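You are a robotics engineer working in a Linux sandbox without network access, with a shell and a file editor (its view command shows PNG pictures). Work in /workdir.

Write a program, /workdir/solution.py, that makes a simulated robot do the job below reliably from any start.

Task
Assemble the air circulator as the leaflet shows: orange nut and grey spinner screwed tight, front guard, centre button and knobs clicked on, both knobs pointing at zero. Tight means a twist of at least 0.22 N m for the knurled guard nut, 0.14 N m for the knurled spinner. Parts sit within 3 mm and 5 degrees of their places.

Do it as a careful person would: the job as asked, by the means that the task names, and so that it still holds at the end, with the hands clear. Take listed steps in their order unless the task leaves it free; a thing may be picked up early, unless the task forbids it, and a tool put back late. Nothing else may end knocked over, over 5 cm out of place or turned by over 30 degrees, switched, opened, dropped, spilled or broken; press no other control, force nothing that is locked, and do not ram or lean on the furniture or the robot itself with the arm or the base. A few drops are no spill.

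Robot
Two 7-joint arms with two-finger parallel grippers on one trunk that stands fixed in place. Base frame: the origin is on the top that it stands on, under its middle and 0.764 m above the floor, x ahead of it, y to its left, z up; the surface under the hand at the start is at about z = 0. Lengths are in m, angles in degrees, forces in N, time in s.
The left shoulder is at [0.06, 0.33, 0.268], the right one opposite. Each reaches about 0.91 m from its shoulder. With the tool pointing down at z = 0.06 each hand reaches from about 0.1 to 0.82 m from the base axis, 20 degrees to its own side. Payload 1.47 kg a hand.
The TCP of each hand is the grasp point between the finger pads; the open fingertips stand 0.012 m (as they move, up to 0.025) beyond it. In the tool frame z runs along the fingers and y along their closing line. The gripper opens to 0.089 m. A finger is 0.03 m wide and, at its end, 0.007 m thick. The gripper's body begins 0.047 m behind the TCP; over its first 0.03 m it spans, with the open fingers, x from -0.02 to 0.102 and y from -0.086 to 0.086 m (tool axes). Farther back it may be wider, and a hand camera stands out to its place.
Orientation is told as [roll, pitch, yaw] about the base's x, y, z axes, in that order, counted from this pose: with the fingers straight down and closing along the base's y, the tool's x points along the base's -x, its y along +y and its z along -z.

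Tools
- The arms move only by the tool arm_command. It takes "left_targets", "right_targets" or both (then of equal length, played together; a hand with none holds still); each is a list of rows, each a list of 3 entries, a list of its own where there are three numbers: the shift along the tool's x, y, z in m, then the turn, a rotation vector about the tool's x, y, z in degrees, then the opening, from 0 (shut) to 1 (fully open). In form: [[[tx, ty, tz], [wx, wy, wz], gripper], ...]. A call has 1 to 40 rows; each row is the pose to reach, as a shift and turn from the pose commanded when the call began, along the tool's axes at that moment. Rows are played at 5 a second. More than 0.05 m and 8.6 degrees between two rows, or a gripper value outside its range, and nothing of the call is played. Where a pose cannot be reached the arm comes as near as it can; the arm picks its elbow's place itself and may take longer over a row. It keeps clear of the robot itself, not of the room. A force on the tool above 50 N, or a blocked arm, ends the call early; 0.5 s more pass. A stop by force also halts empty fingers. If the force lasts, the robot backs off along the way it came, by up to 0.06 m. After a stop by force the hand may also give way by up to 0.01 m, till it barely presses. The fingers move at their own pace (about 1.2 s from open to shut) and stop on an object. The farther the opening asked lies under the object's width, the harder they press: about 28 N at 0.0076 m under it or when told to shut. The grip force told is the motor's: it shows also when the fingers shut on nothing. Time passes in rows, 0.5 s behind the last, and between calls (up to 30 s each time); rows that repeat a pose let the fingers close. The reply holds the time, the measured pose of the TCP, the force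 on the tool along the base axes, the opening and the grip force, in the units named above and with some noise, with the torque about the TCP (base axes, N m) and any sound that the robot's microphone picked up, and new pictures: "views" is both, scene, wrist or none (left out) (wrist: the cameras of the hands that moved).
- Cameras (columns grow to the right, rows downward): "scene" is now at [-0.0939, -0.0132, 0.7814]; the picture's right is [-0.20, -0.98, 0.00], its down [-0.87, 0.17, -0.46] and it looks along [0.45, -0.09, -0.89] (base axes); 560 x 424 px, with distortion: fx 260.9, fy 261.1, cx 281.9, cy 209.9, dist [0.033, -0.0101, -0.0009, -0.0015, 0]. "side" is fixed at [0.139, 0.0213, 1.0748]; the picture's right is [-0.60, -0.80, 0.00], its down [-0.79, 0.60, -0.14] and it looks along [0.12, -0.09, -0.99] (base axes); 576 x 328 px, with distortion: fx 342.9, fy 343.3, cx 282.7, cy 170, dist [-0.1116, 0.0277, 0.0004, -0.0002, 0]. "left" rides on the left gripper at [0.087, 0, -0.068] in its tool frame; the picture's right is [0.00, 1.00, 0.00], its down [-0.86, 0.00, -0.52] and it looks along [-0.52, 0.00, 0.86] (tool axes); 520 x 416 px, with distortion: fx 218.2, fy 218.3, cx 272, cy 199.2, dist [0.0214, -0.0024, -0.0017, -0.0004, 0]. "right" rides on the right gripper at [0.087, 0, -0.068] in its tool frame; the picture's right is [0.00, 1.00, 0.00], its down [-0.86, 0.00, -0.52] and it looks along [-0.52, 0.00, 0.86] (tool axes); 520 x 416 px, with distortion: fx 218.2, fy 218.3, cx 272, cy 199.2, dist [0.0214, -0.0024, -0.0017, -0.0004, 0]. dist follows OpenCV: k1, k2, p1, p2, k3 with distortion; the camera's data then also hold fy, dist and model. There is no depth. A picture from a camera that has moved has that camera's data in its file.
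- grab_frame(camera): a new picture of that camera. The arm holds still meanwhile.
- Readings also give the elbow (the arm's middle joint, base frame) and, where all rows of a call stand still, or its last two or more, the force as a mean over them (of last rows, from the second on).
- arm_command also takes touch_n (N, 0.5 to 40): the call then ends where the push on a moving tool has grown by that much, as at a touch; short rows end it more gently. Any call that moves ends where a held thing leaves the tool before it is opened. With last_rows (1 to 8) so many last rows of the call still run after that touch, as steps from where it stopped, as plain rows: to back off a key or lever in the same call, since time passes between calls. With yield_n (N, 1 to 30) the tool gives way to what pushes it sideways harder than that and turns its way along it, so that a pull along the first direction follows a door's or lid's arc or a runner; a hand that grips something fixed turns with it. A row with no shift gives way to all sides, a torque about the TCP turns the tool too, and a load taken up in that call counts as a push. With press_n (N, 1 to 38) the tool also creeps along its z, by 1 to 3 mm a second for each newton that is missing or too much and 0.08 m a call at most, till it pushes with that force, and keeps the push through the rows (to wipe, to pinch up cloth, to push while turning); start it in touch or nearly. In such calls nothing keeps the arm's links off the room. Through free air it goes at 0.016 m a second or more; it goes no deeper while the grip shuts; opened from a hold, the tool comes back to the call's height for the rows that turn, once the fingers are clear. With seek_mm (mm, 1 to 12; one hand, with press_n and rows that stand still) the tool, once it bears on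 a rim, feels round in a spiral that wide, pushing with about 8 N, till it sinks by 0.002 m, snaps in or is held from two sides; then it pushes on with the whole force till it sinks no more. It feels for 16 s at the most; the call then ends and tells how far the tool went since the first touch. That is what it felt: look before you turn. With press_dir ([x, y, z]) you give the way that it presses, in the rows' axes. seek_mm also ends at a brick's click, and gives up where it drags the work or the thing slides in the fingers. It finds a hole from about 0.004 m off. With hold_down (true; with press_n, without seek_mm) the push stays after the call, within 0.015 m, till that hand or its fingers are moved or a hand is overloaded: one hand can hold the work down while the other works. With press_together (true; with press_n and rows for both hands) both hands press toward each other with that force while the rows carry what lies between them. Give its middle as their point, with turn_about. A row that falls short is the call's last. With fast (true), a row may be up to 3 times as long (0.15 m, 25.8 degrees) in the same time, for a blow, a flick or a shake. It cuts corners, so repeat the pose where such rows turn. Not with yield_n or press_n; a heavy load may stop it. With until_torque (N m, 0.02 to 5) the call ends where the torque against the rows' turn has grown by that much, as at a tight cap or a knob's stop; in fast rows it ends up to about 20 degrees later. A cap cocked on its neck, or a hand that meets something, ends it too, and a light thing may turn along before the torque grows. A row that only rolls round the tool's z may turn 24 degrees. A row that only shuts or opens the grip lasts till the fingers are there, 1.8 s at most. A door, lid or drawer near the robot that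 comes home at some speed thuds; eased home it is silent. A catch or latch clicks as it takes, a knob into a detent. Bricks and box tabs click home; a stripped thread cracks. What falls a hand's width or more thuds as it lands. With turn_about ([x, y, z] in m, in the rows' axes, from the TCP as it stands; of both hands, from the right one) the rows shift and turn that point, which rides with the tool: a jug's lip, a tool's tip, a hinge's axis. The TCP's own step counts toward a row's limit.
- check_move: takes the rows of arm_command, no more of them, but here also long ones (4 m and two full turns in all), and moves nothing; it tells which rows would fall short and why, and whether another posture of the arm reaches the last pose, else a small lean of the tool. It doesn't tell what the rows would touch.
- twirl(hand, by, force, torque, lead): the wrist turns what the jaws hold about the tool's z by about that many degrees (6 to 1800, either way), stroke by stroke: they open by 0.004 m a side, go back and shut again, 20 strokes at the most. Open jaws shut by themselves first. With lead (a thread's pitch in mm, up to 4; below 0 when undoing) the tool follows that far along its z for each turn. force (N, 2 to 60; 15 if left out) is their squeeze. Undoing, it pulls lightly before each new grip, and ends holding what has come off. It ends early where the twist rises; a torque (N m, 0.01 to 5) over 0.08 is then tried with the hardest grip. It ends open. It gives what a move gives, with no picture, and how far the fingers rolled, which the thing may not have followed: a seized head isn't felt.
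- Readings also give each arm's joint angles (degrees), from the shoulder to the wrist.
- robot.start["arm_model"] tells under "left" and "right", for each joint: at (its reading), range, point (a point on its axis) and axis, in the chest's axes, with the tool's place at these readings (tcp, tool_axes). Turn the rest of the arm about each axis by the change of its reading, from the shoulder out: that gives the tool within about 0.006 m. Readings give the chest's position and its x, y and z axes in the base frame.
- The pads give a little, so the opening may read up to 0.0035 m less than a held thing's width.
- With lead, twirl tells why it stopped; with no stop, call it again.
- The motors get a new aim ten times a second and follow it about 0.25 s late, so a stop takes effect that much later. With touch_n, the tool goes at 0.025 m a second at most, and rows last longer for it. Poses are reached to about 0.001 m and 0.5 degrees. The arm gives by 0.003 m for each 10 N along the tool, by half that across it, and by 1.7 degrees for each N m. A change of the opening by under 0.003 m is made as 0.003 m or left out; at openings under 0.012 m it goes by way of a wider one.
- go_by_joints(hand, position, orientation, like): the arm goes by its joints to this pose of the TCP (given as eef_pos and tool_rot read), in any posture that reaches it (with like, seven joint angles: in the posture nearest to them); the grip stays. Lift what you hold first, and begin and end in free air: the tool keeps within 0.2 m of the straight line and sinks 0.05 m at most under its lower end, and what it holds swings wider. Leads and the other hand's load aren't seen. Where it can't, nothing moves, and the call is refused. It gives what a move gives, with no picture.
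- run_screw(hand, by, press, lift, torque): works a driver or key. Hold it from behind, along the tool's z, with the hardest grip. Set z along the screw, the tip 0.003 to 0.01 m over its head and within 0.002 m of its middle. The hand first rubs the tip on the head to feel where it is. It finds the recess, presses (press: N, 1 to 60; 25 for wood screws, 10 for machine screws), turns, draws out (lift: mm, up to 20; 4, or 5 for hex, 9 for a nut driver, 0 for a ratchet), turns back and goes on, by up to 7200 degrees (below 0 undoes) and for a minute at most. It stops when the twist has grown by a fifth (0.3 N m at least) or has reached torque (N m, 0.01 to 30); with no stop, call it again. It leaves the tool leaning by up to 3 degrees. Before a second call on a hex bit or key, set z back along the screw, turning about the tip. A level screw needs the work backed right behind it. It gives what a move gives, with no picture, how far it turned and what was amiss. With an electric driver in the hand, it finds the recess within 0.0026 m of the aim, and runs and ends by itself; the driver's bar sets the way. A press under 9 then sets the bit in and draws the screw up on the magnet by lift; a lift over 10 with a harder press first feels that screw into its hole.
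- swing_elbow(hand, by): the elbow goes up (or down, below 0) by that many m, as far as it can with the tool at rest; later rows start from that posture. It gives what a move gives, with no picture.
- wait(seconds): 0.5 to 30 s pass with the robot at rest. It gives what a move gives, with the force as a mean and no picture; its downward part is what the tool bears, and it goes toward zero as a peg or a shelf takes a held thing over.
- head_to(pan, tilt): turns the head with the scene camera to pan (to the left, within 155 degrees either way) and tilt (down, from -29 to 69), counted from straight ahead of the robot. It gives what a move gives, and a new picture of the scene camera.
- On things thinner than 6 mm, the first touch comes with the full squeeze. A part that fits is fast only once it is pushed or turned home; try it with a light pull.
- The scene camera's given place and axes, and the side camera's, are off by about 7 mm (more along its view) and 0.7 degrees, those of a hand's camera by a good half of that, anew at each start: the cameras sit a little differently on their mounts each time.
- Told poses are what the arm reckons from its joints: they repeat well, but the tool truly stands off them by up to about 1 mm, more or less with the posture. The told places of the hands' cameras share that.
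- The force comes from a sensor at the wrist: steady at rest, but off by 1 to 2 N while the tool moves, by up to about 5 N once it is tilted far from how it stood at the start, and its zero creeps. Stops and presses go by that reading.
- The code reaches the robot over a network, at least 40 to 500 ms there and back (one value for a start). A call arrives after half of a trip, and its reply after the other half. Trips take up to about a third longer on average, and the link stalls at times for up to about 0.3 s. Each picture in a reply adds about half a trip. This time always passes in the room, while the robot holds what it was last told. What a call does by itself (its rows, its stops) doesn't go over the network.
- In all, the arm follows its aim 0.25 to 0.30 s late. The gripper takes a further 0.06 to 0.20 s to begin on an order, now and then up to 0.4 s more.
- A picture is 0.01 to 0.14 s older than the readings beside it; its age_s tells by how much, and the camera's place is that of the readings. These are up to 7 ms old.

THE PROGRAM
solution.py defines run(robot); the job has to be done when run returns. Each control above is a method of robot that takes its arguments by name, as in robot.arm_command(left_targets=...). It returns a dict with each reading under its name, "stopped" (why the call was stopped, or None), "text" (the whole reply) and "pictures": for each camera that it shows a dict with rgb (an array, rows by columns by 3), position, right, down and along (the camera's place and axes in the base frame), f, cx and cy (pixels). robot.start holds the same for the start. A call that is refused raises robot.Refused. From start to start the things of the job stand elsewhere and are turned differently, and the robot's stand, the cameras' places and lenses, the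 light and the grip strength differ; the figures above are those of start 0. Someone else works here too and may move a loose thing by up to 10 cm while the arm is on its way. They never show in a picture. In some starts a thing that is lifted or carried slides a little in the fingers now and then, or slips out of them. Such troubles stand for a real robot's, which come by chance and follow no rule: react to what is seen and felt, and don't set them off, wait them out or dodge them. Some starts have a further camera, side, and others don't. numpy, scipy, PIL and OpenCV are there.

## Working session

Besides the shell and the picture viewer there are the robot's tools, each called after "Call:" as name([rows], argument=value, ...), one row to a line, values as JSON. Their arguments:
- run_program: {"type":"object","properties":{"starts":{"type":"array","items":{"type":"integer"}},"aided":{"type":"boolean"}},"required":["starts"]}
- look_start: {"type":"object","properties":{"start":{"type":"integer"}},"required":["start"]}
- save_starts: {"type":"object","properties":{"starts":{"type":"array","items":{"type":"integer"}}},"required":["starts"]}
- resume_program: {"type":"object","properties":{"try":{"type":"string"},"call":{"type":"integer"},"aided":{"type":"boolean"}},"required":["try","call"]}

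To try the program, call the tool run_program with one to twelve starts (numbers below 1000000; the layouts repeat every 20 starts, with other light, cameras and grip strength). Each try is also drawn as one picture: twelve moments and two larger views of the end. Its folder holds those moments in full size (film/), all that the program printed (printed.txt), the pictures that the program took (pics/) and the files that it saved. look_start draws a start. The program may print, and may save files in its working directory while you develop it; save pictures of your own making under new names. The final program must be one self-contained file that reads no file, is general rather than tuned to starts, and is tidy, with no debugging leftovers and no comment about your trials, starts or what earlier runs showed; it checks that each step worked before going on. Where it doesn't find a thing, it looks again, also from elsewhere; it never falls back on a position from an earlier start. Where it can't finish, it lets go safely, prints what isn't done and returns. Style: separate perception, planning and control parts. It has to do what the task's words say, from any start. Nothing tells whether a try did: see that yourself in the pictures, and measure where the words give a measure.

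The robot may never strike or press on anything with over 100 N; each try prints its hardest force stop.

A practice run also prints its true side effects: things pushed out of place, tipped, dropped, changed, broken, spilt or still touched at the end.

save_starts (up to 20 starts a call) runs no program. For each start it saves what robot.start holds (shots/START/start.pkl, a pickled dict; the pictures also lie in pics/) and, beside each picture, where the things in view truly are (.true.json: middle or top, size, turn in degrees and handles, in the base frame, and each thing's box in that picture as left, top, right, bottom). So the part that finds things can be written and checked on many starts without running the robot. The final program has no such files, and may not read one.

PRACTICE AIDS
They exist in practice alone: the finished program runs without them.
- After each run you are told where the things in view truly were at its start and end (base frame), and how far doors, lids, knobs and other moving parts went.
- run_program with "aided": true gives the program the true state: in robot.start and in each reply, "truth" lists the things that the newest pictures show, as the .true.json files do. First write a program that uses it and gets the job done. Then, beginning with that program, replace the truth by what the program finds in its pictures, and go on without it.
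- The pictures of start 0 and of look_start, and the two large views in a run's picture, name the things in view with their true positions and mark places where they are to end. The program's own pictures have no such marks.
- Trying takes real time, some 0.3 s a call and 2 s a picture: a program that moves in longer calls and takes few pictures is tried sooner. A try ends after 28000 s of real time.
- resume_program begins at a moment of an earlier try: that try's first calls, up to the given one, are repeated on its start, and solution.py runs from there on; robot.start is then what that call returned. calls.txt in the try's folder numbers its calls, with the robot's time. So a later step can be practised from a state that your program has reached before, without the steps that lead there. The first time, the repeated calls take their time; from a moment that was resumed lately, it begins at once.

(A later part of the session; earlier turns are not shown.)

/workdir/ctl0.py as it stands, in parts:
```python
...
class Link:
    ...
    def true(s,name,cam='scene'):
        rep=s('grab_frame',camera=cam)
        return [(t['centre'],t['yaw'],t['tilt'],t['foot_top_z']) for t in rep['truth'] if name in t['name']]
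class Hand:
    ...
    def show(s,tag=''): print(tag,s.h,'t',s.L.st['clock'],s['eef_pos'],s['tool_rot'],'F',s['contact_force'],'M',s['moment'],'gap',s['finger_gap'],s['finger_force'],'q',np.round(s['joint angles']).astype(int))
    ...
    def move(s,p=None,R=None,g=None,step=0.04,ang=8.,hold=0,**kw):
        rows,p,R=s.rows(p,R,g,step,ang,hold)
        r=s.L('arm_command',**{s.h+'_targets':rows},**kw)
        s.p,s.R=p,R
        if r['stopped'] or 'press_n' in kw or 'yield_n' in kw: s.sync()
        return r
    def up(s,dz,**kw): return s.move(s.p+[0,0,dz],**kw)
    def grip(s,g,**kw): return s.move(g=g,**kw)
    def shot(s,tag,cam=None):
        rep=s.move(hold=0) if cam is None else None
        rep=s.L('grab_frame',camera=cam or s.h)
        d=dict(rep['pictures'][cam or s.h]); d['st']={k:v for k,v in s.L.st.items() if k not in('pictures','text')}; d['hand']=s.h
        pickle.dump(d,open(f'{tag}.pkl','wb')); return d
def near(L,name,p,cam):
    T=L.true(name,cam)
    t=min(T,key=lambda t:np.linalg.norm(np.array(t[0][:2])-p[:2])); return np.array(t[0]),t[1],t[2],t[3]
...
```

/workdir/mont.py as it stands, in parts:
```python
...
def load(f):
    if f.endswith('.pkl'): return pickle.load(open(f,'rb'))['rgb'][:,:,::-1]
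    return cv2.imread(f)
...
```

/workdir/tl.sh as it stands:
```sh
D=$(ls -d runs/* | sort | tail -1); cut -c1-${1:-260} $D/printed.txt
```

```bash
cd /workdir; sh tl.sh 170
```

```text
yield right t 530.1 [0.3601, 0.0416, 0.1998] [0.1, 0.6, -160.0] F [-0.7, 0.1, 10.7] M [-0.12, 0.03, 0.01] gap 0.0479 27.5 q [ 28   3  24 119  -2  58  33]
(array([0.36 , 0.042, 0.168]), -90.0, 0, [0.139, 0.197]) [([0.322, 0.045, 0.082], -95.0, 0, [0.009, 0.155])]
yield right t 532.8 [0.36, 0.0418, 0.1997] [0.0, 0.8, -160.1] F [-1.1, -1.2, 16.8] M [-0.24, -0.05, 0.02] gap 0.0479 27.6 q [ 28   3  24 119  -2  58  33]
(array([0.36 , 0.042, 0.168]), -90.0, 0, [0.139, 0.197]) [([0.322, 0.045, 0.082], -95.0, 0, [0.009, 0.155])]
yield right t 535.4 [0.3599, 0.0418, 0.1996] [0.0, 1.0, -160.1] F [-0.8, -0.5, 19.1] M [-0.26, -0.05, 0.01] gap 0.0479 28.1 q [ 28   3  24 119  -2  58  33]
(array([0.36 , 0.042, 0.168]), -90.0, 0, [0.139, 0.197]) [([0.322, 0.045, 0.082], -95.0, 0, [0.009, 0.155])]
yield right t 538.0 [0.3598, 0.0417, 0.1995] [-0.2, 1.3, -160.1] F [-0.7, -0.3, 23.2] M [-0.2, -0.08, 0.01] gap 0.0479 27.3 q [ 28   2  24 119  -2  57  33]
(array([0.36 , 0.042, 0.168]), -90.0, 0, [0.139, 0.197]) [([0.322, 0.045, 0.082], -95.0, 0, [0.009, 0.155])]
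   ! arm_command ['heard: snap']
yield right t 540.7 [0.3596, 0.0412, 0.1981] [-0.5, 1.6, -160.0] F [-0.7, -0.6, 29.4] M [-0.08, -0.05, 0.03] gap 0.0479 26.9 q [ 28   2  24 120  -2  56  32]
(array([0.36 , 0.042, 0.167]), -90.0, 0, [0.138, 0.196]) [([0.322, 0.045, 0.082], -95.0, 0, [0.009, 0.155])]
ease right t 542.9 [0.3589, 0.0405, 0.1983] [-0.5, 1.0, -160.2] F [1.1, 2.8, 2.0] M [-0.14, -0.06, -0.01] gap 0.0479 27.5 q [ 28   2  24 120  -1  57  32]
   ! arm_command ["stopped in row 3 (right hand): the force on the tool changed by as much as was asked; cp now lies on the row's line, as far along as the tool got"]
pull right t 544.2 [0.3589, 0.0403, 0.1983] [-0.5, 1.0, -160.3] F [0.4, 1.8, -1.0] M [-0.02, -0.1, -0.05] gap 0.0479 27.7 q [ 28   2  23 120  -1  57  32]
(array([0.359, 0.041, 0.167]), -91.0, 0, [0.138, 0.196]) [([0.322, 0.044, 0.082], -95.0, 0, [0.009, 0.155])]
(array([0.359, 0.041, 0.167]), -91.0, 0, [0.138, 0.196]) [([0.322, 0.044, 0.082], -95.0, 0, [0.009, 0.155])]
(array([ 0.253, -0.158,  0.017]), -90.0, 0, [0.009, 0.024])
down right t 554.7 [0.2535, -0.1582, 0.0355] [-0.1, 0.0, 149.9] F [-0.1, 0.0, -0.6] M [0.0, -0.03, 0.02] gap 0.0577 0.0 q [ 38 -15   5 172   3  24  69]
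grip right t 556.6 [0.2534, -0.1577, 0.0357] [-0.2, 0.0, 150.0] F [-0.3, -0.2, -0.5] M [0.04, -0.04, 0.01] gap 0.0375 27.3 q [ 38 -15   5 172   3  24  69]
up right t 558.4 [0.2527, -0.1582, 0.2555] [-0.1, 0.0, 149.9] F [-0.2, 0.4, -1.0] M [-0.05, -0.04, 0.0] gap 0.0375 27.4 q [ 39 -45   2 149   1  75  70]
(array([ 0.253, -0.157,  0.237]), -90.0, 0, [0.229, 0.244])
(array([0.361, 0.042, 0.216]), -90.0, 0, [0.208, 0.223])
   ! arm_command ["stopped in row 7 (right hand): the force on the tool changed by as much as was asked; cp now lies on the row's line, as far along as the tool got"]
touch right t 566.7 [0.3606, 0.0415, 0.2218] [-0.1, 0.0, 150.0] F [-0.8, -0.2, -0.3] M [-0.06, -0.04, 0.01] gap 0.0375 26.9 q [ 40   2  12 116   0  62  81]
(array([0.361, 0.043, 0.203]), -90.0, 0, [0.196, 0.211])
yield right t 570.2 [0.3594, 0.04, 0.2165] [0.3, -0.3, 150.0] F [1.1, 2.0, 0.0] M [0.15, -0.09, 0.01] gap 0.0375 26.9 q [ 39   2  12 116   0  62  81]
(array([0.359, 0.041, 0.197]), -90.0, 1, [0.189, 0.205]) [([0.322, 0.044, 0.082], -95.0, 0, [0.009, 0.155])]
yield right t 572.9 [0.3597, 0.0403, 0.2145] [-0.3, -0.1, 150.0] F [-1.2, -0.8, 12.7] M [0.01, -0.05, 0.01] gap 0.0375 27.3 q [ 39   2  12 117   0  61  81]
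(array([0.36 , 0.041, 0.196]), -90.0, 0, [0.188, 0.204]) [([0.322, 0.044, 0.082], -95.0, 0, [0.009, 0.155])]
yield right t 575.5 [0.3596, 0.0402, 0.2145] [-0.5, -0.1, 150.0] F [-0.6, 0.2, 16.3] M [0.0, -0.06, 0.01] gap 0.0375 27.4 q [ 39   2  12 117   0  60  81]
(array([0.36 , 0.041, 0.196]), -90.0, 0, [0.188, 0.203]) [([0.322, 0.044, 0.082], -95.0, 0, [0.009, 0.155])]
yield right t 578.1 [0.3595, 0.0403, 0.2142] [-0.6, -0.1, 150.0] F [0.1, -0.3, 19.3] M [0.01, -0.03, 0.01] gap 0.0375 26.9 q [ 39   2  12 118   0  60  81]
(array([0.36 , 0.041, 0.196]), -90.0, 0, [0.188, 0.203]) [([0.322, 0.044, 0.082], -95.0, 0, [0.009, 0.155])]
yield right t 580.7 [0.3595, 0.0404, 0.2113] [-0.8, 0.0, 150.0] F [0.6, 0.5, 23.4] M [-0.03, -0.01, 0.02] gap 0.0375 26.8 q [ 39   2  12 118   0  60  81]
(array([0.36 , 0.041, 0.196]), -91.0, 0, [0.188, 0.204]) [([0.322, 0.044, 0.082], -95.0, 0, [0.009, 0.155])]
yield right t 583.4 [0.3596, 0.0406, 0.211] [0.0, 0.0, 150.0] F [0.1, 0.1, 29.9] M [-0.13, -0.01, 0.03] gap 0.0375 27.1 q [ 39   2  12 117  -1  61  82]
(array([0.36 , 0.041, 0.196]), -91.0, 0, [0.188, 0.203]) [([0.322, 0.044, 0.082], -95.0, 0, [0.009, 0.155])]
ease right t 585.6 [0.359, 0.04, 0.2113] [-0.2, -0.2, 149.9] F [0.8, 2.3, 1.8] M [-0.03, -0.08, 0.02] gap 0.0375 26.8 q [ 39   2  12 118   0  60  81]
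(array([0.359, 0.041, 0.196]), -91.0, 0, [0.189, 0.204])
```

```bash
cd /workdir; tail -1 runs/021_start5/calls.txt; head -45 runs/011_start5/calls.txt | tr '\n' ';'; cat runs/011_start5/printed.txt | cut -c1-200 | head -24; cat > solution.py <<'EOF'
import sys,os
sys.path.insert(0,'/workdir')
from ctl0 import *
def run(robot):
    L=Link(robot); l=Hand(L,'left'); r=Hand(L,'right')
    S=np.array([0.3594,0.0405])
    r.move([*S,0.24],150,g=0,hold=6); r.show('shut')
    r.up(-0.03,touch_n=3,step=0.003); r.show('touch'); r.shot('b_touch'); print(near(L,'button',S,'right'))
    for f in (12,16,20,24,28,32,36):
        rep=r.move(hold=8,press_n=f,yield_n=1); r.show('yield');  print(near(L,'button',S,'right'),L.true('stand','right'))
        if 'heard' in rep['text']: break
    r.up(0.05); r.shot('b_done'); print(near(L,'button',S,'right'),L.true('stand','right'))
EOF
```

```text
361 589.0 s grab_frame
1 3.5 s go_by_joints;2 7.1 s go_by_joints;3 7.2 s grab_frame;4 8.8 s arm_command;5 8.8 s grab_frame;6 10.1 s arm_command;7 10.2 s grab_frame;8 11.9 s arm_command;9 11.9 s grab_frame;10 13.5 s arm_command;11 15.1 s arm_command;12 16.8 s arm_command;13 16.8 s grab_frame;14 18.7 s arm_command;15 20.1 s arm_command;16 20.9 s arm_command;17 20.9 s grab_frame;18 21.1 s grab_frame;19 22.8 s arm_command;20 22.9 s grab_frame;21 25.9 s arm_command;22 26.7 s arm_command;23 26.8 s grab_frame;24 26.9 s grab_frame;25 29.8 s arm_command;26 29.9 s grab_frame;27 31.2 s arm_command;28 32.2 s arm_command;29 33.0 s arm_command;30 33.1 s grab_frame;31 33.2 s grab_frame;32 34.6 s arm_command;33 38.2 s go_by_joints;34 39.6 s go_by_joints;35 39.6 s grab_frame;36 40.9 s arm_command;37 41.0 s grab_frame;38 42.2 s arm_command;39 42.3 s grab_frame;40 43.3 s arm_command;41 43.4 s grab_frame;42 44.6 s arm_command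;43 46.0 s arm_command;44 47.4 s arm_command;45 47.5 s grab_frame;(array([ 0.196, -0.211,  0.018]), -83.0, 0, [0.009, 0.026])
down right t 13.5 [0.1958, -0.2112, 0.0378] [-0.1, 0.0, -159.8] F [-0.3, 0.2, 0.0] M [-0.02, -0.07, 0.02] gap 0.0501 0.0 q [ 83 -71 -74 181 -74  71  63]
grip right t 15.1 [0.1958, -0.2111, 0.0379] [-0.1, 0.1, -159.8] F [-0.3, 0.4, -0.1] M [-0.04, -0.04, 0.02] gap 0.0263 28.1 q [ 82 -71 -74 181 -74  71  63]
up right t 16.8 [0.1957, -0.2115, 0.2184] [-0.1, 0.1, -159.9] F [0.1, 0.1, -0.3] M [0.0, -0.01, 0.01] gap 0.0263 27.7 q [ 94 -82 -33 161 -33  98  64]
(array([ 0.196, -0.211,  0.198]), -83.0, 0, [0.19, 0.207])
 right t 18.7 [0.2539, 0.0114, 0.2] [0.3, 0.1, -142.2] F [0.2, -0.2, 0.1] M [0.02, 0.02, 0.0] gap 0.0263 28.1 q [137 -38 -67 133 -38  70  54]
 right t 20.1 [0.2534, 0.0106, 0.0796] [0.2, 0.1, -142.2] F [0.1, -0.2, -0.8] M [0.04, 0.01, 0.02] gap 0.0263 27.8 q [152 -33 -92 141 -46  49  57]
[([0.257, 0.332, 0.018], -90.0, 0, [0.009, 0.026]), ([0.254, 0.011, 0.059], -65.0, 0, [0.051, 0.068])]
   ! arm_command ["stopped in row 5 (right hand): the force on the tool changed by as much as was asked; cp now lies on the row's line, as far along as the tool got"]
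touch right t 22.8 [0.2535, 0.0107, 0.0734] [0.3, 0.1, -142.2] F [0.0, -0.7, 0.1] M [0.07, 0.03, 0.01] gap 0.0263 28.1 q [153 -32 -93 141 -47  48  57]
[([0.257, 0.332, 0.018], -90.0, 0, [0.009, 0.026]), ([0.254, 0.011, 0.053], -65.0, 0, [0.045, 0.062])]
   ! arm_command ['the right tool went since the first touch: [-0.0003, -0.0011, -0.0064]', 'stopped in row 6 (right hand): it sank and bears again, or is held from two sides; cp is now the measured o
seek right t 25.9 [0.2528, 0.0102, 0.0667] [0.0, 0.4, -141.8] F [-0.6, -1.5, 4.2] M [0.03, -0.04, 0.0] gap 0.0263 28.0 q [154 -32 -95 142 -48  46  57]
[([0.257, 0.332, 0.018], -90.0, 0, [0.009, 0.026]), ([0.253, 0.011, 0.047], -65.0, 0, [0.039, 0.056])]
   ! arm_command ['stopped in row 9 (right hand): the torque grew by the amount asked; cp is now the measured one']
turn right t 29.8 [0.2523, 0.0108, 0.0668] [0.4, 0.3, -165.2] F [-0.2, 0.2, 0.0] M [-0.02, -0.03, 0.02] gap 0.0263 28.1 q [156 -26 -97 142 -41  42  76]
[([0.257, 0.332, 0.018], -90.0, 0, [0.009, 0.026]), ([0.253, 0.011, 0.047], -89.0, 0, [0.039, 0.056])]
[([0.257, 0.332, 0.018], -90.0, 0, [0.009, 0.026]), ([0.253, 0.011, 0.047], -89.0, 0, [0.039, 0.056])]
(array([0.412, 0.316, 0.032]), -90.0, 0, [0.009, 0.055])
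down left t 44.6 [0.4118, 0.3972, 0.068] [0.2, -0.2, 180.0] F [0.2, 0.1, -0.1] M [-0.01, 0.04, 0.0] gap 0.03 0.2 q [-10  -3   0 151   0  32 -11]
grip left t 46.0 [0.4117, 0.3971, 0.0678] [0.1, -0.2, 180.0] F [0.4, 0.2, 0.0] M [-0.01, 0.08, 0.0] gap 0.0053 26.4 q [-10  -3   0 151   0  32 -11]
up left t 47.4 [0.4115, 0.3969, 0.228] [0.0, 0.0, -180.0] F [0.1, 0.0, -0.6] M [0.04, 0.01, 0.0] gap 0.0053 26.7 q [-10 -22  -1 138   0  63 -11]
(array([0.412, 0.316, 0.192]), -91.0, 0, [0.169, 0.216])
(array([0.412, 0.317, 0.192]), -91.0, 0, [0.168, 0.216])
```

Call:
resume_program(try="021_start5", call=361, aided=true)

```text
start 5: the program ran to its end; ended at 609 s after 25 calls; force stops 0; side effects: none; picture: runs/022_start5/film.png
truly, at the start (base frame, m): fan motor stand middle [0.322, 0.042, 0.082], turned -90.0 degrees; rear fan guard middle [0.412, 0.316, 0.032], turned -90.0 degrees; fan rotor middle [0.256, 0.204, 0.022], turned -90.0 degrees; knurled guard nut middle [0.354, -0.084, 0.015], turned -90.0 degrees; knurled spinner middle [0.259, -0.083, 0.019], turned -90.0 degrees; front fan guard middle [0.408, -0.229, 0.038], turned -90.0 degrees; centre button middle [0.254, -0.158, 0.017], turned -90.0 degrees; fan control knob middle [0.257, 0.332, 0.018], turned -90.0 degrees; fan control knob middle [0.253, -0.248, 0.018], turned -90.0 degrees; air circulator kit board middle [0.345, 0.041, 0.005], turned -90.0 degrees; air circulator leaflet middle [0.637, 0.103, 0.133], turned -91.0 degrees; rubber mallet middle [0.36, -0.45, 0.029], turned 6.0 degrees; tape measure middle [0.62, -0.175, 0.033], turned -60.0 degrees; spray bottle trigger middle [0.667, -0.516, 0.225], turned to -0.0 degrees (shut 0.0, open 20.0); right tool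 box catch middle [0.338, -0.627, 0.132], turned to 0.0 degrees (shut 0.0, open 100.0); sponge middle [0.68, -0.38, 0.016]
truly, at the end (base frame, m): fan motor stand middle [0.321, 0.044, 0.082], turned -95.0 degrees; rear fan guard middle [0.359, 0.041, 0.122], turned -90.0 degrees; fan rotor middle [0.357, 0.037, 0.131], turned -92.0 degrees; knurled guard nut middle [0.36, 0.04, 0.108], turned 42.0 degrees; knurled spinner middle [0.36, 0.04, 0.154], turned -90.0 degrees; front fan guard middle [0.359, 0.041, 0.167], turned -91.0 degrees; centre button middle [0.359, 0.041, 0.195], turned -91.0 degrees; fan control knob middle [0.257, 0.332, 0.018], turned -90.0 degrees; fan control knob middle [0.25, 0.019, 0.047], turned -98.0 degrees; air circulator kit board middle [0.344, 0.041, 0.005], turned -90.0 degrees; air circulator leaflet middle [0.637, 0.103, 0.133], turned -91.0 degrees; tape measure middle [0.62, -0.175, 0.033], turned -60.0 degrees; white side panel middle [0.452, 0.757, 0.107], turned -77.0 degrees; blue cloth middle [0.5, 0.495, 0.012], its own corners [[0.455, 0.544, 0.003], [0.451, 0.534, 0.009], [0.435, 0.524, 0.009], [0.453, 0.542, 0.021]], 29% lying open
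truly, parts that move: spray bottle trigger turns from 0 (shut) to 20 (open) degrees: -0 at the start, -0 to -0 on the way, -0 at the end; right tool box catch turns from 0 (shut) to 100 (open) degrees: 0 at the start, 0 to 0 on the way, 0 at the end
shut right t 591.0 [0.3593, 0.0406, 0.2395] [0.1, 0.2, 149.9] F [-0.3, 0.2, -0.5] M [-0.01, -0.07, 0.01] gap 0.0 22.5 q [ 39   1  12 114   0  65  82]
   ! arm_command ["stopped in row 6 (right hand): the force on the tool changed by as much as was asked; cp now lies on the row's line, as far along as the tool got"]
touch right t 592.8 [0.3597, 0.0407, 0.2275] [0.1, 0.2, 149.9] F [-0.2, -0.3, 0.7] M [0.03, -0.02, 0.0] gap 0.0 21.9 q [ 39   2  12 115  -1  63  82]
(array([0.359, 0.041, 0.196]), -91.0, 0, [0.189, 0.204])
yield right t 596.2 [0.3599, 0.0408, 0.2273] [-0.6, 0.4, 149.9] F [-0.4, -0.1, 12.3] M [0.05, -0.03, 0.01] gap 0.0 21.8 q [ 39   1  12 116   0  62  82]
(array([0.36 , 0.041, 0.196]), -91.0, 0, [0.188, 0.203]) [([0.322, 0.044, 0.082], -95.0, 0, [0.009, 0.155])]
yield right t 598.9 [0.3597, 0.0408, 0.2272] [-0.8, 0.5, 149.8] F [0.1, -1.2, 16.8] M [0.02, 0.0, 0.01] gap 0.0 22.3 q [ 39   1  12 116  -1  62  82]
(array([0.359, 0.041, 0.196]), -91.0, 0, [0.188, 0.203]) [([0.322, 0.044, 0.082], -95.0, 0, [0.009, 0.155])]
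yield right t 601.5 [0.3598, 0.0409, 0.2271] [-0.7, 0.3, 149.9] F [-0.6, -0.6, 19.6] M [-0.01, 0.01, 0.02] gap 0.0 21.6 q [ 39   1  12 116   0  62  82]
(array([0.36 , 0.041, 0.196]), -91.0, 0, [0.188, 0.203]) [([0.322, 0.044, 0.082], -95.0, 0, [0.009, 0.155])]
yield right t 604.1 [0.3599, 0.0407, 0.227] [-1.0, 0.3, 149.9] F [-0.7, -0.3, 24.8] M [0.03, 0.01, 0.0] gap 0.0 21.4 q [ 39   1  12 116   0  62  81]
(array([0.36 , 0.041, 0.196]), -91.0, 0, [0.188, 0.203]) [([0.322, 0.044, 0.082], -95.0, 0, [0.009, 0.155])]
   ! arm_command ['heard: snap']
yield right t 606.8 [0.3598, 0.0404, 0.2259] [-0.9, 0.2, 149.9] F [-0.1, -0.7, 27.4] M [-0.01, 0.0, 0.03] gap 0.0 22.5 q [ 39   1  12 117   0  62  81]
(array([0.359, 0.041, 0.195]), -91.0, 0, [0.187, 0.202]) [([0.322, 0.044, 0.082], -95.0, 0, [0.009, 0.155])]
(array([0.359, 0.041, 0.195]), -91.0, 0, [0.187, 0.202]) [([0.321, 0.044, 0.082], -95.0, 0, [0.009, 0.155])]
```

```bash
cd /workdir; sh tl.sh 170; cat > solution.py <<'EOF'
import sys,os
sys.path.insert(0,'/workdir')
from ctl0 import *
def run(robot):
    L=Link(robot); l=Hand(L,'left'); r=Hand(L,'right')
    S=r.p[:2].copy()
    for f in (8,12,16,20):
        rep=r.move(hold=8,press_n=f,yield_n=1); r.show('yield');  print(near(L,'knob',S,'right'),L.true('stand','right'))
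        if 'heard' in rep['text']: break
    else:
        r.move(hold=6,press_n=1,yield_n=1); r.grip(0.045); r.up(0.02); r.grip(0,hold=5)
        r.up(-0.02,touch_n=3,step=0.003); r.show('touch')
        for f in (20,24,28,32,36):
            rep=r.move(hold=8,press_n=f,yield_n=1); r.show('yield');  print(near(L,'knob',S,'right'),L.true('stand','right'))
            if 'heard' in rep['text']: break
        r.up(0.02); r.grip(0.045); r.move([*S,0.065],step=0.01); r.grip(0)
    r.move(hold=6,press_n=1,yield_n=1); r.show('ease')
    for a in [4]*10+[-8]*12:
        r.move(R=r.R@Rot.from_rotvec([0,0,a],degrees=True).as_matrix(),hold=3); r.show('twist'); print('     ',near(L,'knob',S,'right'),L.true('stand','right'))
        if abs(r['moment'][2])>0.2: print('stop')
EOF
```

```text
shut right t 591.0 [0.3593, 0.0406, 0.2395] [0.1, 0.2, 149.9] F [-0.3, 0.2, -0.5] M [-0.01, -0.07, 0.01] gap 0.0 22.5 q [ 39   1  12 114   0  65  82]
   ! arm_command ["stopped in row 6 (right hand): the force on the tool changed by as much as was asked; cp now lies on the row's line, as far along as the tool got"]
touch right t 592.8 [0.3597, 0.0407, 0.2275] [0.1, 0.2, 149.9] F [-0.2, -0.3, 0.7] M [0.03, -0.02, 0.0] gap 0.0 21.9 q [ 39   2  12 115  -1  63  82]
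(array([0.359, 0.041, 0.196]), -91.0, 0, [0.189, 0.204])
yield right t 596.2 [0.3599, 0.0408, 0.2273] [-0.6, 0.4, 149.9] F [-0.4, -0.1, 12.3] M [0.05, -0.03, 0.01] gap 0.0 21.8 q [ 39   1  12 116   0  62  82]
(array([0.36 , 0.041, 0.196]), -91.0, 0, [0.188, 0.203]) [([0.322, 0.044, 0.082], -95.0, 0, [0.009, 0.155])]
yield right t 598.9 [0.3597, 0.0408, 0.2272] [-0.8, 0.5, 149.8] F [0.1, -1.2, 16.8] M [0.02, 0.0, 0.01] gap 0.0 22.3 q [ 39   1  12 116  -1  62  82]
(array([0.359, 0.041, 0.196]), -91.0, 0, [0.188, 0.203]) [([0.322, 0.044, 0.082], -95.0, 0, [0.009, 0.155])]
yield right t 601.5 [0.3598, 0.0409, 0.2271] [-0.7, 0.3, 149.9] F [-0.6, -0.6, 19.6] M [-0.01, 0.01, 0.02] gap 0.0 21.6 q [ 39   1  12 116   0  62  82]
(array([0.36 , 0.041, 0.196]), -91.0, 0, [0.188, 0.203]) [([0.322, 0.044, 0.082], -95.0, 0, [0.009, 0.155])]
yield right t 604.1 [0.3599, 0.0407, 0.227] [-1.0, 0.3, 149.9] F [-0.7, -0.3, 24.8] M [0.03, 0.01, 0.0] gap 0.0 21.4 q [ 39   1  12 116   0  62  81]
(array([0.36 , 0.041, 0.196]), -91.0, 0, [0.188, 0.203]) [([0.322, 0.044, 0.082], -95.0, 0, [0.009, 0.155])]
   ! arm_command ['heard: snap']
yield right t 606.8 [0.3598, 0.0404, 0.2259] [-0.9, 0.2, 149.9] F [-0.1, -0.7, 27.4] M [-0.01, 0.0, 0.03] gap 0.0 22.5 q [ 39   1  12 117   0  62  81]
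(array([0.359, 0.041, 0.195]), -91.0, 0, [0.187, 0.202]) [([0.322, 0.044, 0.082], -95.0, 0, [0.009, 0.155])]
(array([0.359, 0.041, 0.195]), -91.0, 0, [0.187, 0.202]) [([0.321, 0.044, 0.082], -95.0, 0, [0.009, 0.155])]
```

Call:
resume_program(try="011_start5", call=24, aided=true)

```text
start 5: the program ran to its end; ended at 101 s after 103 calls; force stops 2, the hardest at 50 N; side effects: sf foot is still touched; sf knob1 is still touched; picture: runs/023_start5/film.png
truly, at the start (base frame, m): fan motor stand middle [0.322, 0.042, 0.082], turned -90.0 degrees; rear fan guard middle [0.412, 0.316, 0.032], turned -90.0 degrees; fan rotor middle [0.256, 0.204, 0.022], turned -90.0 degrees; knurled guard nut middle [0.354, -0.084, 0.015], turned -90.0 degrees; knurled spinner middle [0.259, -0.083, 0.019], turned -90.0 degrees; front fan guard middle [0.408, -0.229, 0.038], turned -90.0 degrees; centre button middle [0.254, -0.158, 0.017], turned -90.0 degrees; fan control knob middle [0.257, 0.332, 0.018], turned -90.0 degrees; fan control knob middle [0.253, -0.248, 0.018], turned -90.0 degrees; air circulator kit board middle [0.345, 0.041, 0.005], turned -90.0 degrees; air circulator leaflet middle [0.637, 0.103, 0.133], turned -91.0 degrees; rubber mallet middle [0.36, -0.45, 0.029], turned 6.0 degrees; tape measure middle [0.62, -0.175, 0.033], turned -60.0 degrees; spray bottle trigger middle [0.667, -0.516, 0.225], turned to -0.0 degrees (shut 0.0, open 20.0); right tool box catch middle [0.338, -0.627, 0.132], turned to 0.0 degrees (shut 0.0, open 100.0); sponge middle [0.68, -0.38, 0.016]
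truly, at the end (base frame, m): fan motor stand middle [0.32, 0.04, 0.082], turned -90.0 degrees; rear fan guard middle [0.412, 0.316, 0.032], turned -90.0 degrees; fan rotor middle [0.256, 0.204, 0.022], turned -90.0 degrees; knurled guard nut middle [0.354, -0.083, 0.015], turned -90.0 degrees; knurled spinner middle [0.259, -0.083, 0.019], turned -90.0 degrees; front fan guard middle [0.408, -0.229, 0.038], turned -90.0 degrees; centre button middle [0.254, -0.158, 0.017], turned -90.0 degrees; fan control knob middle [0.257, 0.332, 0.018], turned -90.0 degrees; fan control knob middle [0.251, 0.009, 0.046], turned -11.0 degrees; air circulator kit board middle [0.345, 0.042, 0.005], turned -90.0 degrees; air circulator leaflet middle [0.637, 0.103, 0.133], turned -91.0 degrees; white side panel middle [0.452, 0.757, 0.107], turned -77.0 degrees; tape measure middle [0.62, -0.175, 0.033], turned -60.0 degrees; blue cloth middle [0.5, 0.495, 0.012], its own corners [[0.455, 0.544, 0.003], [0.451, 0.534, 0.009], [0.435, 0.524, 0.009], [0.453, 0.542, 0.021]], 29% lying open
truly, parts that move: spray bottle trigger turns from 0 (shut) to 20 (open) degrees: -0 at the start, -0 to -0 on the way, -0 at the end; right tool box catch turns from 0 (shut) to 100 (open) degrees: 0 at the start, 0 to 0 on the way, 0 at the end
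 -0.2, -141.5] F [0.1, -4.4, 5.5] M [0.02, -0.02, -0.05] gap 0.0263 28.0 q [154 -29 -96 143 -45  43  55]
      (array([0.254, 0.007, 0.045]), -67.0, 0, [0.037, 0.054]) [([0.321, 0.039, 0.082], -89.0, 0, [0.009, 0.155])]
   ! arm_command ['stops so far: 2, the hardest at 50 N']
twist right t 91.2 [0.2493, 0.0031, 0.0616] [0.4, -0.2, -133.8] F [1.3, -6.2, 6.1] M [0.03, -0.06, -0.06] gap 0.0263 27.4 q [154 -31 -96 143 -47  45  48]
      (array([0.253, 0.007, 0.046]), -59.0, 1, [0.037, 0.054]) [([0.321, 0.039, 0.082], -89.0, 0, [0.009, 0.155])]
   ! arm_command ['stops so far: 2, the hardest at 50 N']
twist right t 92.8 [0.2496, 0.0032, 0.0616] [0.2, -0.2, -125.7] F [2.3, -5.9, 5.6] M [0.03, -0.04, -0.04] gap 0.0263 28.2 q [153 -33 -95 143 -50  46  42]
      (array([0.253, 0.008, 0.046]), -50.0, 0, [0.037, 0.054]) [([0.321, 0.04, 0.082], -89.0, 0, [0.009, 0.155])]
   ! arm_command ['stops so far: 2, the hardest at 50 N']
twist right t 94.5 [0.2502, 0.0035, 0.0618] [0.3, -0.2, -117.9] F [1.9, -5.5, 5.7] M [0.03, -0.06, -0.06] gap 0.0263 27.7 q [153 -35 -95 142 -51  48  35]
      (array([0.253, 0.008, 0.046]), -43.0, 0, [0.037, 0.054]) [([0.321, 0.04, 0.082], -89.0, 0, [0.009, 0.155])]
   ! arm_command ['stops so far: 2, the hardest at 50 N']
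twist right t 96.1 [0.2504, 0.0032, 0.0618] [0.1, -0.4, -109.9] F [3.0, -4.1, 4.6] M [0.08, -0.09, -0.02] gap 0.0263 27.5 q [153 -36 -95 142 -52  49  28]
      (array([0.253, 0.008, 0.046]), -35.0, 0, [0.037, 0.054]) [([0.321, 0.04, 0.082], -89.0, 0, [0.009, 0.155])]
   ! arm_command ['stops so far: 2, the hardest at 50 N']
twist right t 97.8 [0.2505, 0.0036, 0.0615] [0.2, -0.2, -101.9] F [3.7, -4.9, 4.9] M [0.0, -0.08, -0.04] gap 0.0263 28.0 q [153 -38 -94 142 -54  50  21]
      (array([0.252, 0.009, 0.045]), -27.0, 0, [0.037, 0.054]) [([0.321, 0.04, 0.082], -89.0, 0, [0.009, 0.155])]
   ! arm_command ['stops so far: 2, the hardest at 50 N']
twist right t 99.4 [0.251, 0.0035, 0.0615] [0.0, -0.3, -93.6] F [4.0, -2.9, 3.6] M [0.05, -0.07, -0.02] gap 0.0263 27.9 q [153 -40 -94 142 -55  51  14]
      (array([0.252, 0.009, 0.045]), -18.0, 0, [0.037, 0.054]) [([0.321, 0.04, 0.082], -89.0, 0, [0.009, 0.155])]
   ! arm_command ['stops so far: 2, the hardest at 50 N']
twist right t 101.0 [0.2509, 0.0041, 0.0616] [0.4, -0.3, -85.9] F [5.3, -2.2, 3.5] M [-0.01, -0.03, -0.03] gap 0.0263 27.4 q [153 -42 -94 142 -57  53   7]
      (array([0.251, 0.009, 0.046]), -11.0, 1, [0.037, 0.054]) [([0.32, 0.04, 0.082], -90.0, 0, [0.009, 0.155])]
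```

```bash
cd /workdir; sh tl.sh 150
```

```text
yield right t 29.3 [0.2529, 0.0104, 0.0665] [-0.1, 0.5, -141.7] F [-0.7, -1.9, 10.0] M [0.0, 0.05, 0.01] gap 0.0263 27.9 q [154 -32 -95 142 -48  46  5
(array([0.253, 0.011, 0.047]), -65.0, 0, [0.039, 0.056]) [([0.322, 0.041, 0.082], -90.0, 0, [0.009, 0.155])]
yield right t 31.9 [0.253, 0.0104, 0.0665] [-0.2, 0.4, -141.6] F [-0.1, 0.9, 11.5] M [0.0, 0.06, 0.01] gap 0.0263 27.8 q [154 -32 -95 142 -48  46  57]
(array([0.253, 0.011, 0.047]), -65.0, 0, [0.038, 0.056]) [([0.322, 0.041, 0.082], -90.0, 0, [0.009, 0.155])]
yield right t 34.6 [0.2529, 0.0105, 0.0664] [-0.2, 0.5, -141.6] F [0.8, -1.2, 16.6] M [-0.01, 0.03, 0.01] gap 0.0263 27.7 q [154 -32 -95 142 -48  46  
(array([0.253, 0.011, 0.047]), -65.0, 0, [0.038, 0.056]) [([0.322, 0.041, 0.082], -90.0, 0, [0.009, 0.155])]
yield right t 37.2 [0.2529, 0.0105, 0.0661] [-0.3, 0.5, -141.6] F [0.2, -0.6, 18.5] M [-0.03, 0.03, 0.02] gap 0.0263 27.7 q [154 -32 -95 142 -48  45  
(array([0.253, 0.011, 0.047]), -65.0, 0, [0.038, 0.056]) [([0.322, 0.041, 0.082], -90.0, 0, [0.009, 0.155])]
   ! arm_command ["stopped in row 4 (right hand): the force on the tool changed by as much as was asked; cp now lies on the row's line, as far along a
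touch right t 45.5 [0.2517, 0.0076, 0.0794] [-0.2, 0.1, -141.6] F [-0.1, -0.4, 0.5] M [0.02, -0.03, 0.02] gap 0.0 21.4 q [150 -32 -91 142 -46  47  55]
yield right t 47.9 [0.2518, 0.0077, 0.079] [-0.2, 0.3, -141.5] F [-0.2, 1.1, 17.4] M [0.06, 0.0, 0.01] gap 0.0 22.0 q [150 -32 -91 142 -45  47  55]
(array([0.253, 0.009, 0.047]), -65.0, 0, [0.038, 0.056]) [([0.321, 0.04, 0.082], -89.0, 0, [0.009, 0.155])]
yield right t 50.5 [0.2516, 0.008, 0.0789] [-0.1, 0.4, -141.5] F [0.3, -0.8, 23.0] M [0.01, -0.03, 0.01] gap 0.0 22.4 q [150 -31 -91 142 -45  47  55]
(array([0.253, 0.009, 0.047]), -65.0, 0, [0.038, 0.056]) [([0.321, 0.04, 0.082], -89.0, 0, [0.009, 0.155])]
   ! arm_command ['stops so far: 1, the hardest at 50 N', 'stopped in row 3 (right hand): the force on the tool passed its limit at 50 N (the readings
yield right t 51.9 [0.2519, 0.0077, 0.0778] [-0.5, 0.3, -141.5] F [-1.5, -4.0, 11.0] M [-0.2, 0.07, 0.04] gap 0.0 20.8 q [150 -31 -91 142 -45  46  55]
(array([0.253, 0.008, 0.046]), -65.0, 0, [0.037, 0.054]) [([0.321, 0.04, 0.082], -89.0, 0, [0.009, 0.155])]
   ! arm_command ['stops so far: 1, the hardest at 50 N']
yield right t 54.5 [0.2518, 0.0083, 0.0775] [-0.2, 0.3, -141.5] F [-0.2, 0.0, 31.4] M [-0.03, 0.01, -0.02] gap 0.0 22.2 q [151 -31 -91 142 -45  46  55
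(array([0.253, 0.009, 0.046]), -65.0, 0, [0.037, 0.054]) [([0.321, 0.04, 0.082], -89.0, 0, [0.009, 0.155])]
   ! arm_command ['stops so far: 1, the hardest at 50 N']
yield right t 57.1 [0.2519, 0.0084, 0.0775] [-0.2, 0.0, -141.5] F [0.9, 0.1, 35.8] M [-0.01, -0.07, 0.0] gap 0.0 22.3 q [151 -31 -92 142 -45  47  55]
(array([0.253, 0.009, 0.045]), -65.0, 0, [0.037, 0.054]) [([0.321, 0.04, 0.082], -89.0, 0, [0.009, 0.155])]
   ! arm_command ['stops so far: 1, the hardest at 50 N']
   ! arm_command ['stops so far: 1, the hardest at 50 N']
   ! arm_command ['stops so far: 1, the hardest at 50 N']
   ! arm_command ['stops so far: 2, the hardest at 50 N', 'stopped in row 1 (right hand): the force on the tool passed its limit at 50 N (the readings
   ! arm_command ['stops so far: 2, the hardest at 50 N']
ease right t 65.3 [0.2481, 0.0048, 0.0615] [0.1, -0.1, -141.6] F [-0.5, -1.2, 3.2] M [-0.03, -0.03, 0.0] gap 0.0263 27.9 q [154 -30 -96 143 -46  44  5
   ! arm_command ['stops so far: 2, the hardest at 50 N']
twist right t 66.7 [0.2485, 0.0054, 0.0614] [0.0, -0.1, -145.5] F [0.0, 0.4, 2.6] M [-0.09, -0.03, 0.03] gap 0.0263 27.8 q [154 -29 -96 143 -44  43  5
      (array([0.253, 0.009, 0.046]), -71.0, 0, [0.037, 0.054]) [([0.321, 0.04, 0.082], -89.0, 0, [0.009, 0.155])]
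   ! arm_command ['stops so far: 2, the hardest at 50 N']
twist right t 68.4 [0.2484, 0.0052, 0.0614] [0.0, -0.1, -149.5] F [-1.3, 1.4, 2.4] M [0.05, -0.03, 0.03] gap 0.0263 27.7 q [154 -28 -96 144 -43  42  6
      (array([0.253, 0.008, 0.046]), -75.0, 0, [0.037, 0.054]) [([0.321, 0.04, 0.082], -89.0, 0, [0.009, 0.155])]
   ! arm_command ['stops so far: 2, the hardest at 50 N']
twist right t 70.0 [0.2483, 0.0056, 0.0614] [0.0, 0.0, -153.4] F [-1.1, 1.7, 2.7] M [0.01, -0.1, 0.04] gap 0.0263 27.8 q [155 -27 -97 144 -42  41  65]
      (array([0.253, 0.008, 0.046]), -79.0, 0, [0.037, 0.054]) [([0.321, 0.04, 0.082], -89.0, 0, [0.009, 0.155])]
   ! arm_command ['stops so far: 2, the hardest at 50 N']
twist right t 71.6 [0.2481, 0.0057, 0.0615] [-0.1, 0.0, -157.6] F [-1.2, 2.6, 2.2] M [0.0, -0.03, 0.05] gap 0.0263 27.7 q [155 -26 -97 144 -41  41  68
      (array([0.253, 0.008, 0.046]), -83.0, 0, [0.037, 0.054]) [([0.321, 0.04, 0.082], -89.0, 0, [0.009, 0.155])]
   ! arm_command ['stops so far: 2, the hardest at 50 N']
twist right t 73.2 [0.2481, 0.0059, 0.0615] [-0.2, 0.0, -161.5] F [-1.1, 2.6, 2.4] M [-0.02, 0.01, 0.05] gap 0.0263 27.7 q [155 -25 -97 144 -40  40  7
      (array([0.253, 0.008, 0.046]), -87.0, 0, [0.037, 0.054]) [([0.321, 0.04, 0.082], -89.0, 0, [0.009, 0.155])]
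   ! arm_command ['stops so far: 2, the hardest at 50 N']
twist right t 74.9 [0.248, 0.006, 0.0613] [-0.1, -0.1, -165.3] F [-1.3, 2.2, 2.5] M [0.01, -0.04, 0.06] gap 0.0263 28.2 q [155 -24 -97 144 -39  40  74
      (array([0.253, 0.008, 0.046]), -90.0, 0, [0.037, 0.054]) [([0.321, 0.04, 0.082], -89.0, 0, [0.009, 0.155])]
   ! arm_command ['stops so far: 2, the hardest at 50 N']
twist right t 76.5 [0.2479, 0.0061, 0.0613] [0.0, -0.1, -169.7] F [-0.9, 4.3, 1.4] M [0.01, 0.0, 0.05] gap 0.0263 28.3 q [156 -23 -98 144 -37  39  78]
      (array([0.253, 0.008, 0.046]), -95.0, 0, [0.037, 0.054]) [([0.321, 0.04, 0.082], -89.0, 0, [0.009, 0.155])]
   ! arm_command ['stops so far: 2, the hardest at 50 N']
twist right t 78.1 [0.2479, 0.0059, 0.0614] [-0.3, 0.0, -173.5] F [-1.1, 4.3, 1.3] M [0.04, 0.01, 0.06] gap 0.0263 28.1 q [155 -22 -97 144 -36  38  80
      (array([0.253, 0.007, 0.046]), -99.0, 0, [0.037, 0.054]) [([0.321, 0.04, 0.082], -89.0, 0, [0.009, 0.155])]
   ! arm_command ['stops so far: 2, the hardest at 50 N']
twist right t 79.8 [0.248, 0.006, 0.0614] [-0.1, 0.0, -177.6] F [-1.6, 4.3, 1.3] M [0.06, -0.06, 0.05] gap 0.0263 28.0 q [156 -21 -98 144 -35  38  84]
      (array([0.253, 0.007, 0.046]), -103.0, 0, [0.037, 0.054]) [([0.321, 0.039, 0.082], -89.0, 0, [0.009, 0.155])]
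   ! arm_command ['stops so far: 2, the hardest at 50 N']
twist right t 81.4 [0.248, 0.0062, 0.0613] [0.0, -0.1, 178.4] F [-1.3, 2.8, 2.3] M [-0.01, 0.03, 0.02] gap 0.0263 28.2 q [156 -20 -98 144 -33  37  87]
      (array([0.253, 0.007, 0.046]), -107.0, 0, [0.037, 0.054]) [([0.321, 0.039, 0.082], -89.0, 0, [0.009, 0.155])]
   ! arm_command ['stops so far: 2, the hardest at 50 N']
twist right t 83.0 [0.2478, 0.0048, 0.0616] [0.1, -0.1, -173.8] F [-1.1, -0.3, 4.1] M [0.0, 0.04, -0.03] gap 0.0263 28.3 q [155 -22 -97 144 -37  39  8
      (array([0.253, 0.006, 0.045]), -99.0, 0, [0.037, 0.054]) [([0.321, 0.039, 0.082], -89.0, 0, [0.009, 0.155])]
   ! arm_command ['stops so far: 2, the hardest at 50 N']
twist right t 84.7 [0.2483, 0.0046, 0.0616] [0.1, -0.1, -165.6] F [-0.7, -0.8, 4.5] M [0.06, -0.04, -0.01] gap 0.0263 28.0 q [155 -24 -97 144 -39  40 
      (array([0.254, 0.007, 0.045]), -91.0, 0, [0.037, 0.054]) [([0.321, 0.039, 0.082], -89.0, 0, [0.009, 0.155])]
   ! arm_command ['stops so far: 2, the hardest at 50 N']
twist right t 86.3 [0.2485, 0.0043, 0.0617] [0.1, -0.1, -157.7] F [-1.2, -0.4, 4.1] M [0.04, -0.03, -0.04] gap 0.0263 27.8 q [154 -26 -97 144 -41  41 
      (array([0.254, 0.007, 0.045]), -83.0, 0, [0.037, 0.054]) [([0.321, 0.039, 0.082], -89.0, 0, [0.009, 0.155])]
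   ! arm_command ['stops so far: 2, the hardest at 50 N']
twist right t 87.9 [0.2488, 0.0038, 0.0617] [0.2, -0.1, -149.6] F [-0.8, -4.1, 5.9] M [0.03, -0.1, -0.07] gap 0.0263 27.3 q [154 -27 -96 144 -43  42  
      (array([0.254, 0.007, 0.045]), -75.0, 0, [0.037, 0.054]) [([0.321, 0.039, 0.082], -89.0, 0, [0.009, 0.155])]
   ! arm_command ['stops so far: 2, the hardest at 50 N']
twist right t 89.5 [0.2491, 0.0032, 0.0615] [0.2, -0.2, -141.5] F [0.1, -4.4, 5.5] M [0.02, -0.02, -0.05] gap 0.0263 28.0 q [154 -29 -96 143 -45  43  
      (array([0.254, 0.007, 0.045]), -67.0, 0, [0.037, 0.054]) [([0.321, 0.039, 0.082], -89.0, 0, [0.009, 0.155])]
   ! arm_command ['stops so far: 2, the hardest at 50 N']
twist right t 91.2 [0.2493, 0.0031, 0.0616] [0.4, -0.2, -133.8] F [1.3, -6.2, 6.1] M [0.03, -0.06, -0.06] gap 0.0263 27.4 q [154 -31 -96 143 -47  45  
      (array([0.253, 0.007, 0.046]), -59.0, 1, [0.037, 0.054]) [([0.321, 0.039, 0.082], -89.0, 0, [0.009, 0.155])]
   ! arm_command ['stops so far: 2, the hardest at 50 N']
twist right t 92.8 [0.2496, 0.0032, 0.0616] [0.2, -0.2, -125.7] F [2.3, -5.9, 5.6] M [0.03, -0.04, -0.04] gap 0.0263 28.2 q [153 -33 -95 143 -50  46  
      (array([0.253, 0.008, 0.046]), -50.0, 0, [0.037, 0.054]) [([0.321, 0.04, 0.082], -89.0, 0, [0.009, 0.155])]
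   ! arm_command ['stops so far: 2, the hardest at 50 N']
twist right t 94.5 [0.2502, 0.0035, 0.0618] [0.3, -0.2, -117.9] F [1.9, -5.5, 5.7] M [0.03, -0.06, -0.06] gap 0.0263 27.7 q [153 -35 -95 142 -51  48  
      (array([0.253, 0.008, 0.046]), -43.0, 0, [0.037, 0.054]) [([0.321, 0.04, 0.082], -89.0, 0, [0.009, 0.155])]
   ! arm_command ['stops so far: 2, the hardest at 50 N']
twist right t 96.1 [0.2504, 0.0032, 0.0618] [0.1, -0.4, -109.9] F [3.0, -4.1, 4.6] M [0.08, -0.09, -0.02] gap 0.0263 27.5 q [153 -36 -95 142 -52  49  
      (array([0.253, 0.008, 0.046]), -35.0, 0, [0.037, 0.054]) [([0.321, 0.04, 0.082], -89.0, 0, [0.009, 0.155])]
   ! arm_command ['stops so far: 2, the hardest at 50 N']
twist right t 97.8 [0.2505, 0.0036, 0.0615] [0.2, -0.2, -101.9] F [3.7, -4.9, 4.9] M [0.0, -0.08, -0.04] gap 0.0263 28.0 q [153 -38 -94 142 -54  50  2
      (array([0.252, 0.009, 0.045]), -27.0, 0, [0.037, 0.054]) [([0.321, 0.04, 0.082], -89.0, 0, [0.009, 0.155])]
   ! arm_command ['stops so far: 2, the hardest at 50 N']
twist right t 99.4 [0.251, 0.0035, 0.0615] [0.0, -0.3, -93.6] F [4.0, -2.9, 3.6] M [0.05, -0.07, -0.02] gap 0.0263 27.9 q [153 -40 -94 142 -55  51  14
      (array([0.252, 0.009, 0.045]), -18.0, 0, [0.037, 0.054]) [([0.321, 0.04, 0.082], -89.0, 0, [0.009, 0.155])]
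   ! arm_command ['stops so far: 2, the hardest at 50 N']
twist right t 101.0 [0.2509, 0.0041, 0.0616] [0.4, -0.3, -85.9] F [5.3, -2.2, 3.5] M [-0.01, -0.03, -0.03] gap 0.0263 27.4 q [153 -42 -94 142 -57  53 
      (array([0.251, 0.009, 0.046]), -11.0, 1, [0.037, 0.054]) [([0.32, 0.04, 0.082], -90.0, 0, [0.009, 0.155])]
```

```bash
cd /workdir; grep -n "passed its limit" runs/023_start5/printed.txt | cut -c1-700; grep -c heard runs/023_start5/printed.txt; grep -n heard runs/0*/printed.txt | cut -c1-330; sed -n 25,62p runs/023_start5/calls.txt | tr '\n' ';'; python3 - <<'EOF'
import pickle
d=pickle.load(open('shots/0/start.pkl','rb'))
for k,v in d.items():
    if k not in('pictures','arm_model'): print(k,':',str(v)[:300])
print(d['arm_model']['left']); print({k:(v if k!='rgb' else v.shape) for k,v in d['pictures']['left'].items()})
EOF
```

```text
15:   ! arm_command ['stops so far: 1, the hardest at 50 N', 'stopped in row 3 (right hand): the force on the tool passed its limit at 50 N (the readings are from after the stop); cp is now the measured one']
27:   ! arm_command ['stops so far: 2, the hardest at 50 N', 'stopped in row 1 (right hand): the force on the tool passed its limit at 50 N (the readings are from after the stop); cp is now the measured one']
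0
runs/010_start12/printed.txt:14:   ! arm_command stopped in row 6 (left hand): it sank and bears again, or is held from two sides; the commanded pose is now the measured one ['the left tool went since the first touch: [0.0, 0.0003, -0.009]', 'heard: snap', 'stopped in row 6 (left hand): it sank and bears again, or is held from t
runs/010_start12/printed.txt:41:   ! arm_command None ['heard: thud']
runs/021_start5/printed.txt:9:   ! arm_command ['heard: snap']
runs/022_start5/printed.txt:13:   ! arm_command ['heard: snap']
25 29.3 s arm_command;26 29.4 s grab_frame;27 29.5 s grab_frame;28 31.9 s arm_command;29 32.0 s grab_frame;30 32.1 s grab_frame;31 34.6 s arm_command;32 34.6 s grab_frame;33 34.8 s grab_frame;34 37.2 s arm_command;35 37.3 s grab_frame;36 37.4 s grab_frame;37 39.4 s arm_command;38 40.6 s arm_command;39 41.4 s arm_command;40 44.0 s arm_command;41 45.5 s arm_command;42 47.9 s arm_command;43 48.0 s grab_frame;44 48.1 s grab_frame;45 50.5 s arm_command;46 50.6 s grab_frame;47 50.7 s grab_frame;48 51.9 s arm_command;49 51.9 s grab_frame;50 52.0 s grab_frame;51 54.5 s arm_command;52 54.6 s grab_frame;53 54.7 s grab_frame;54 57.1 s arm_command;55 57.2 s grab_frame;56 57.3 s grab_frame;57 58.1 s arm_command;58 59.8 s arm_command;59 61.9 s arm_command;60 63.3 s arm_command;61 65.3 s arm_command;62 66.7 s arm_command;stopped : None
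text : clock: 0.0
left_eef_pos: [0.3904, -0.0302, 0.3248]
left_tool_rot: [0.0, 0.1, 0.0]
left_contact_force: [0.0, 0.0, 0.0]
left_moment: [0.0, 0.0, 0.0]
left_finger_gap: 0.0889
left_finger_force: 0.1
left_joint angles: [43.3, 1.9, 4.3, 98.8, -0.1, 79.4, -132.4]
left_elbow: [0.103, 0.2851, 0.559]
right_eef
clock : 0.0
left_eef_pos : [0.3904, -0.0302, 0.3248]
left_tool_rot : [0.0, 0.1, 0.0]
left_contact_force : [0.0, 0.0, 0.0]
left_moment : [0.0, 0.0, 0.0]
left_finger_gap : 0.0889
left_finger_force : 0.1
left_joint angles : [43.3, 1.9, 4.3, 98.8, -0.1, 79.4, -132.4]
left_elbow : [0.103, 0.2851, 0.559]
right_eef_pos : [0.3363, -0.4355, 0.3671]
right_tool_rot : [0.0, -0.1, 0.0]
right_contact_force : [0.0, 0.0, 0.0]
right_moment : [0.0, 0.0, 0.0]
right_finger_gap : 0.0889
right_finger_force : 0.0
right_joint angles : [-50.7, -37.7, 19.5, 124.7, 11.8, 91.3, 145.2]
right_elbow : [-0.0151, -0.2109, 0.53]
chest position : [-0.0001, -0.0001, 0.2679]
chest axes : [[1.0, -0.0002, 0.0], [0.0002, 1.0, 0.0], [0.0, 0.0, 1.0]]
head pan, tilt : [-11.3, 62.5]
{'at': [43.28, 1.92, 4.25, 98.77, -0.09, 79.42, -132.41], 'range': [[-175.0, 175.0], [-116.0, 118.0], [-175.0, 175.0], [-3.0, 181.0], [-175.0, 175.0], [-95.0, 178.0], [-175.0, 175.0]], 'point': [[0.06, 0.33, 0.0], [0.06, 0.33, 0.0], [0.0671, 0.3233, 0.2929], [0.1026, 0.2846, 0.2911], [0.3395, 0.0257, 0.3038], [0.3395, 0.0257, 0.3038], [0.3906, -0.0303, 0.2067]], 'axis': [[0.0, 0.0, -1.0], [0.6855, 0.728, 0.0], [-0.0243, 0.0229, -0.9994], [0.7376, 0.6752, -0.0025], [-0.6632, 0.7252, 0.1853], [0.7378, 0.675, -0.0009], [0.0018, -0.0007, 1.0]], 'slides': [False, False, False, False, False, False, False], 'tcp': [0.3904, -0.0301, 0.0569], 'tool_axes': [[-1.0, -0.0008, 0.0018], [-0.0008, 1.0, 0.0007], [-0.0018, 0.0007, -1.0]]}
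{'position': array([ 0.3028, -0.0313,  0.3925]), 'right': array([-0.0017,  1.    ,  0.001 ]), 'down': array([0.8564, 0.0009, 0.5163]), 'along': array([ 0.5163,  0.0018, -0.8564]), 'f': 218.2, 'cx': 272.0, 'cy': 199.2, 'fy': 218.3, 'dist': array([ 0.0214, -0.0024, -0.0017, -0.0004,  0.    ]), 'model': 'radial', 'age_s': 0.121, 'rgb': (416, 520, 3)}
```

```bash
cd /workdir; cat > solution.py <<'EOF'
import sys,os
sys.path.insert(0,'/workdir')
from ctl0 import *
def run(robot):
    L=Link(robot); l=Hand(L,'left'); r=Hand(L,'right')
    S=r.p[:2].copy()
    for k in range(6):
        r.up(0.001,hold=3); r.show('pull'); print('     ',near(L,'knob',S,'right'),L.true('stand','right'))
EOF
```

```text
(no output)
```

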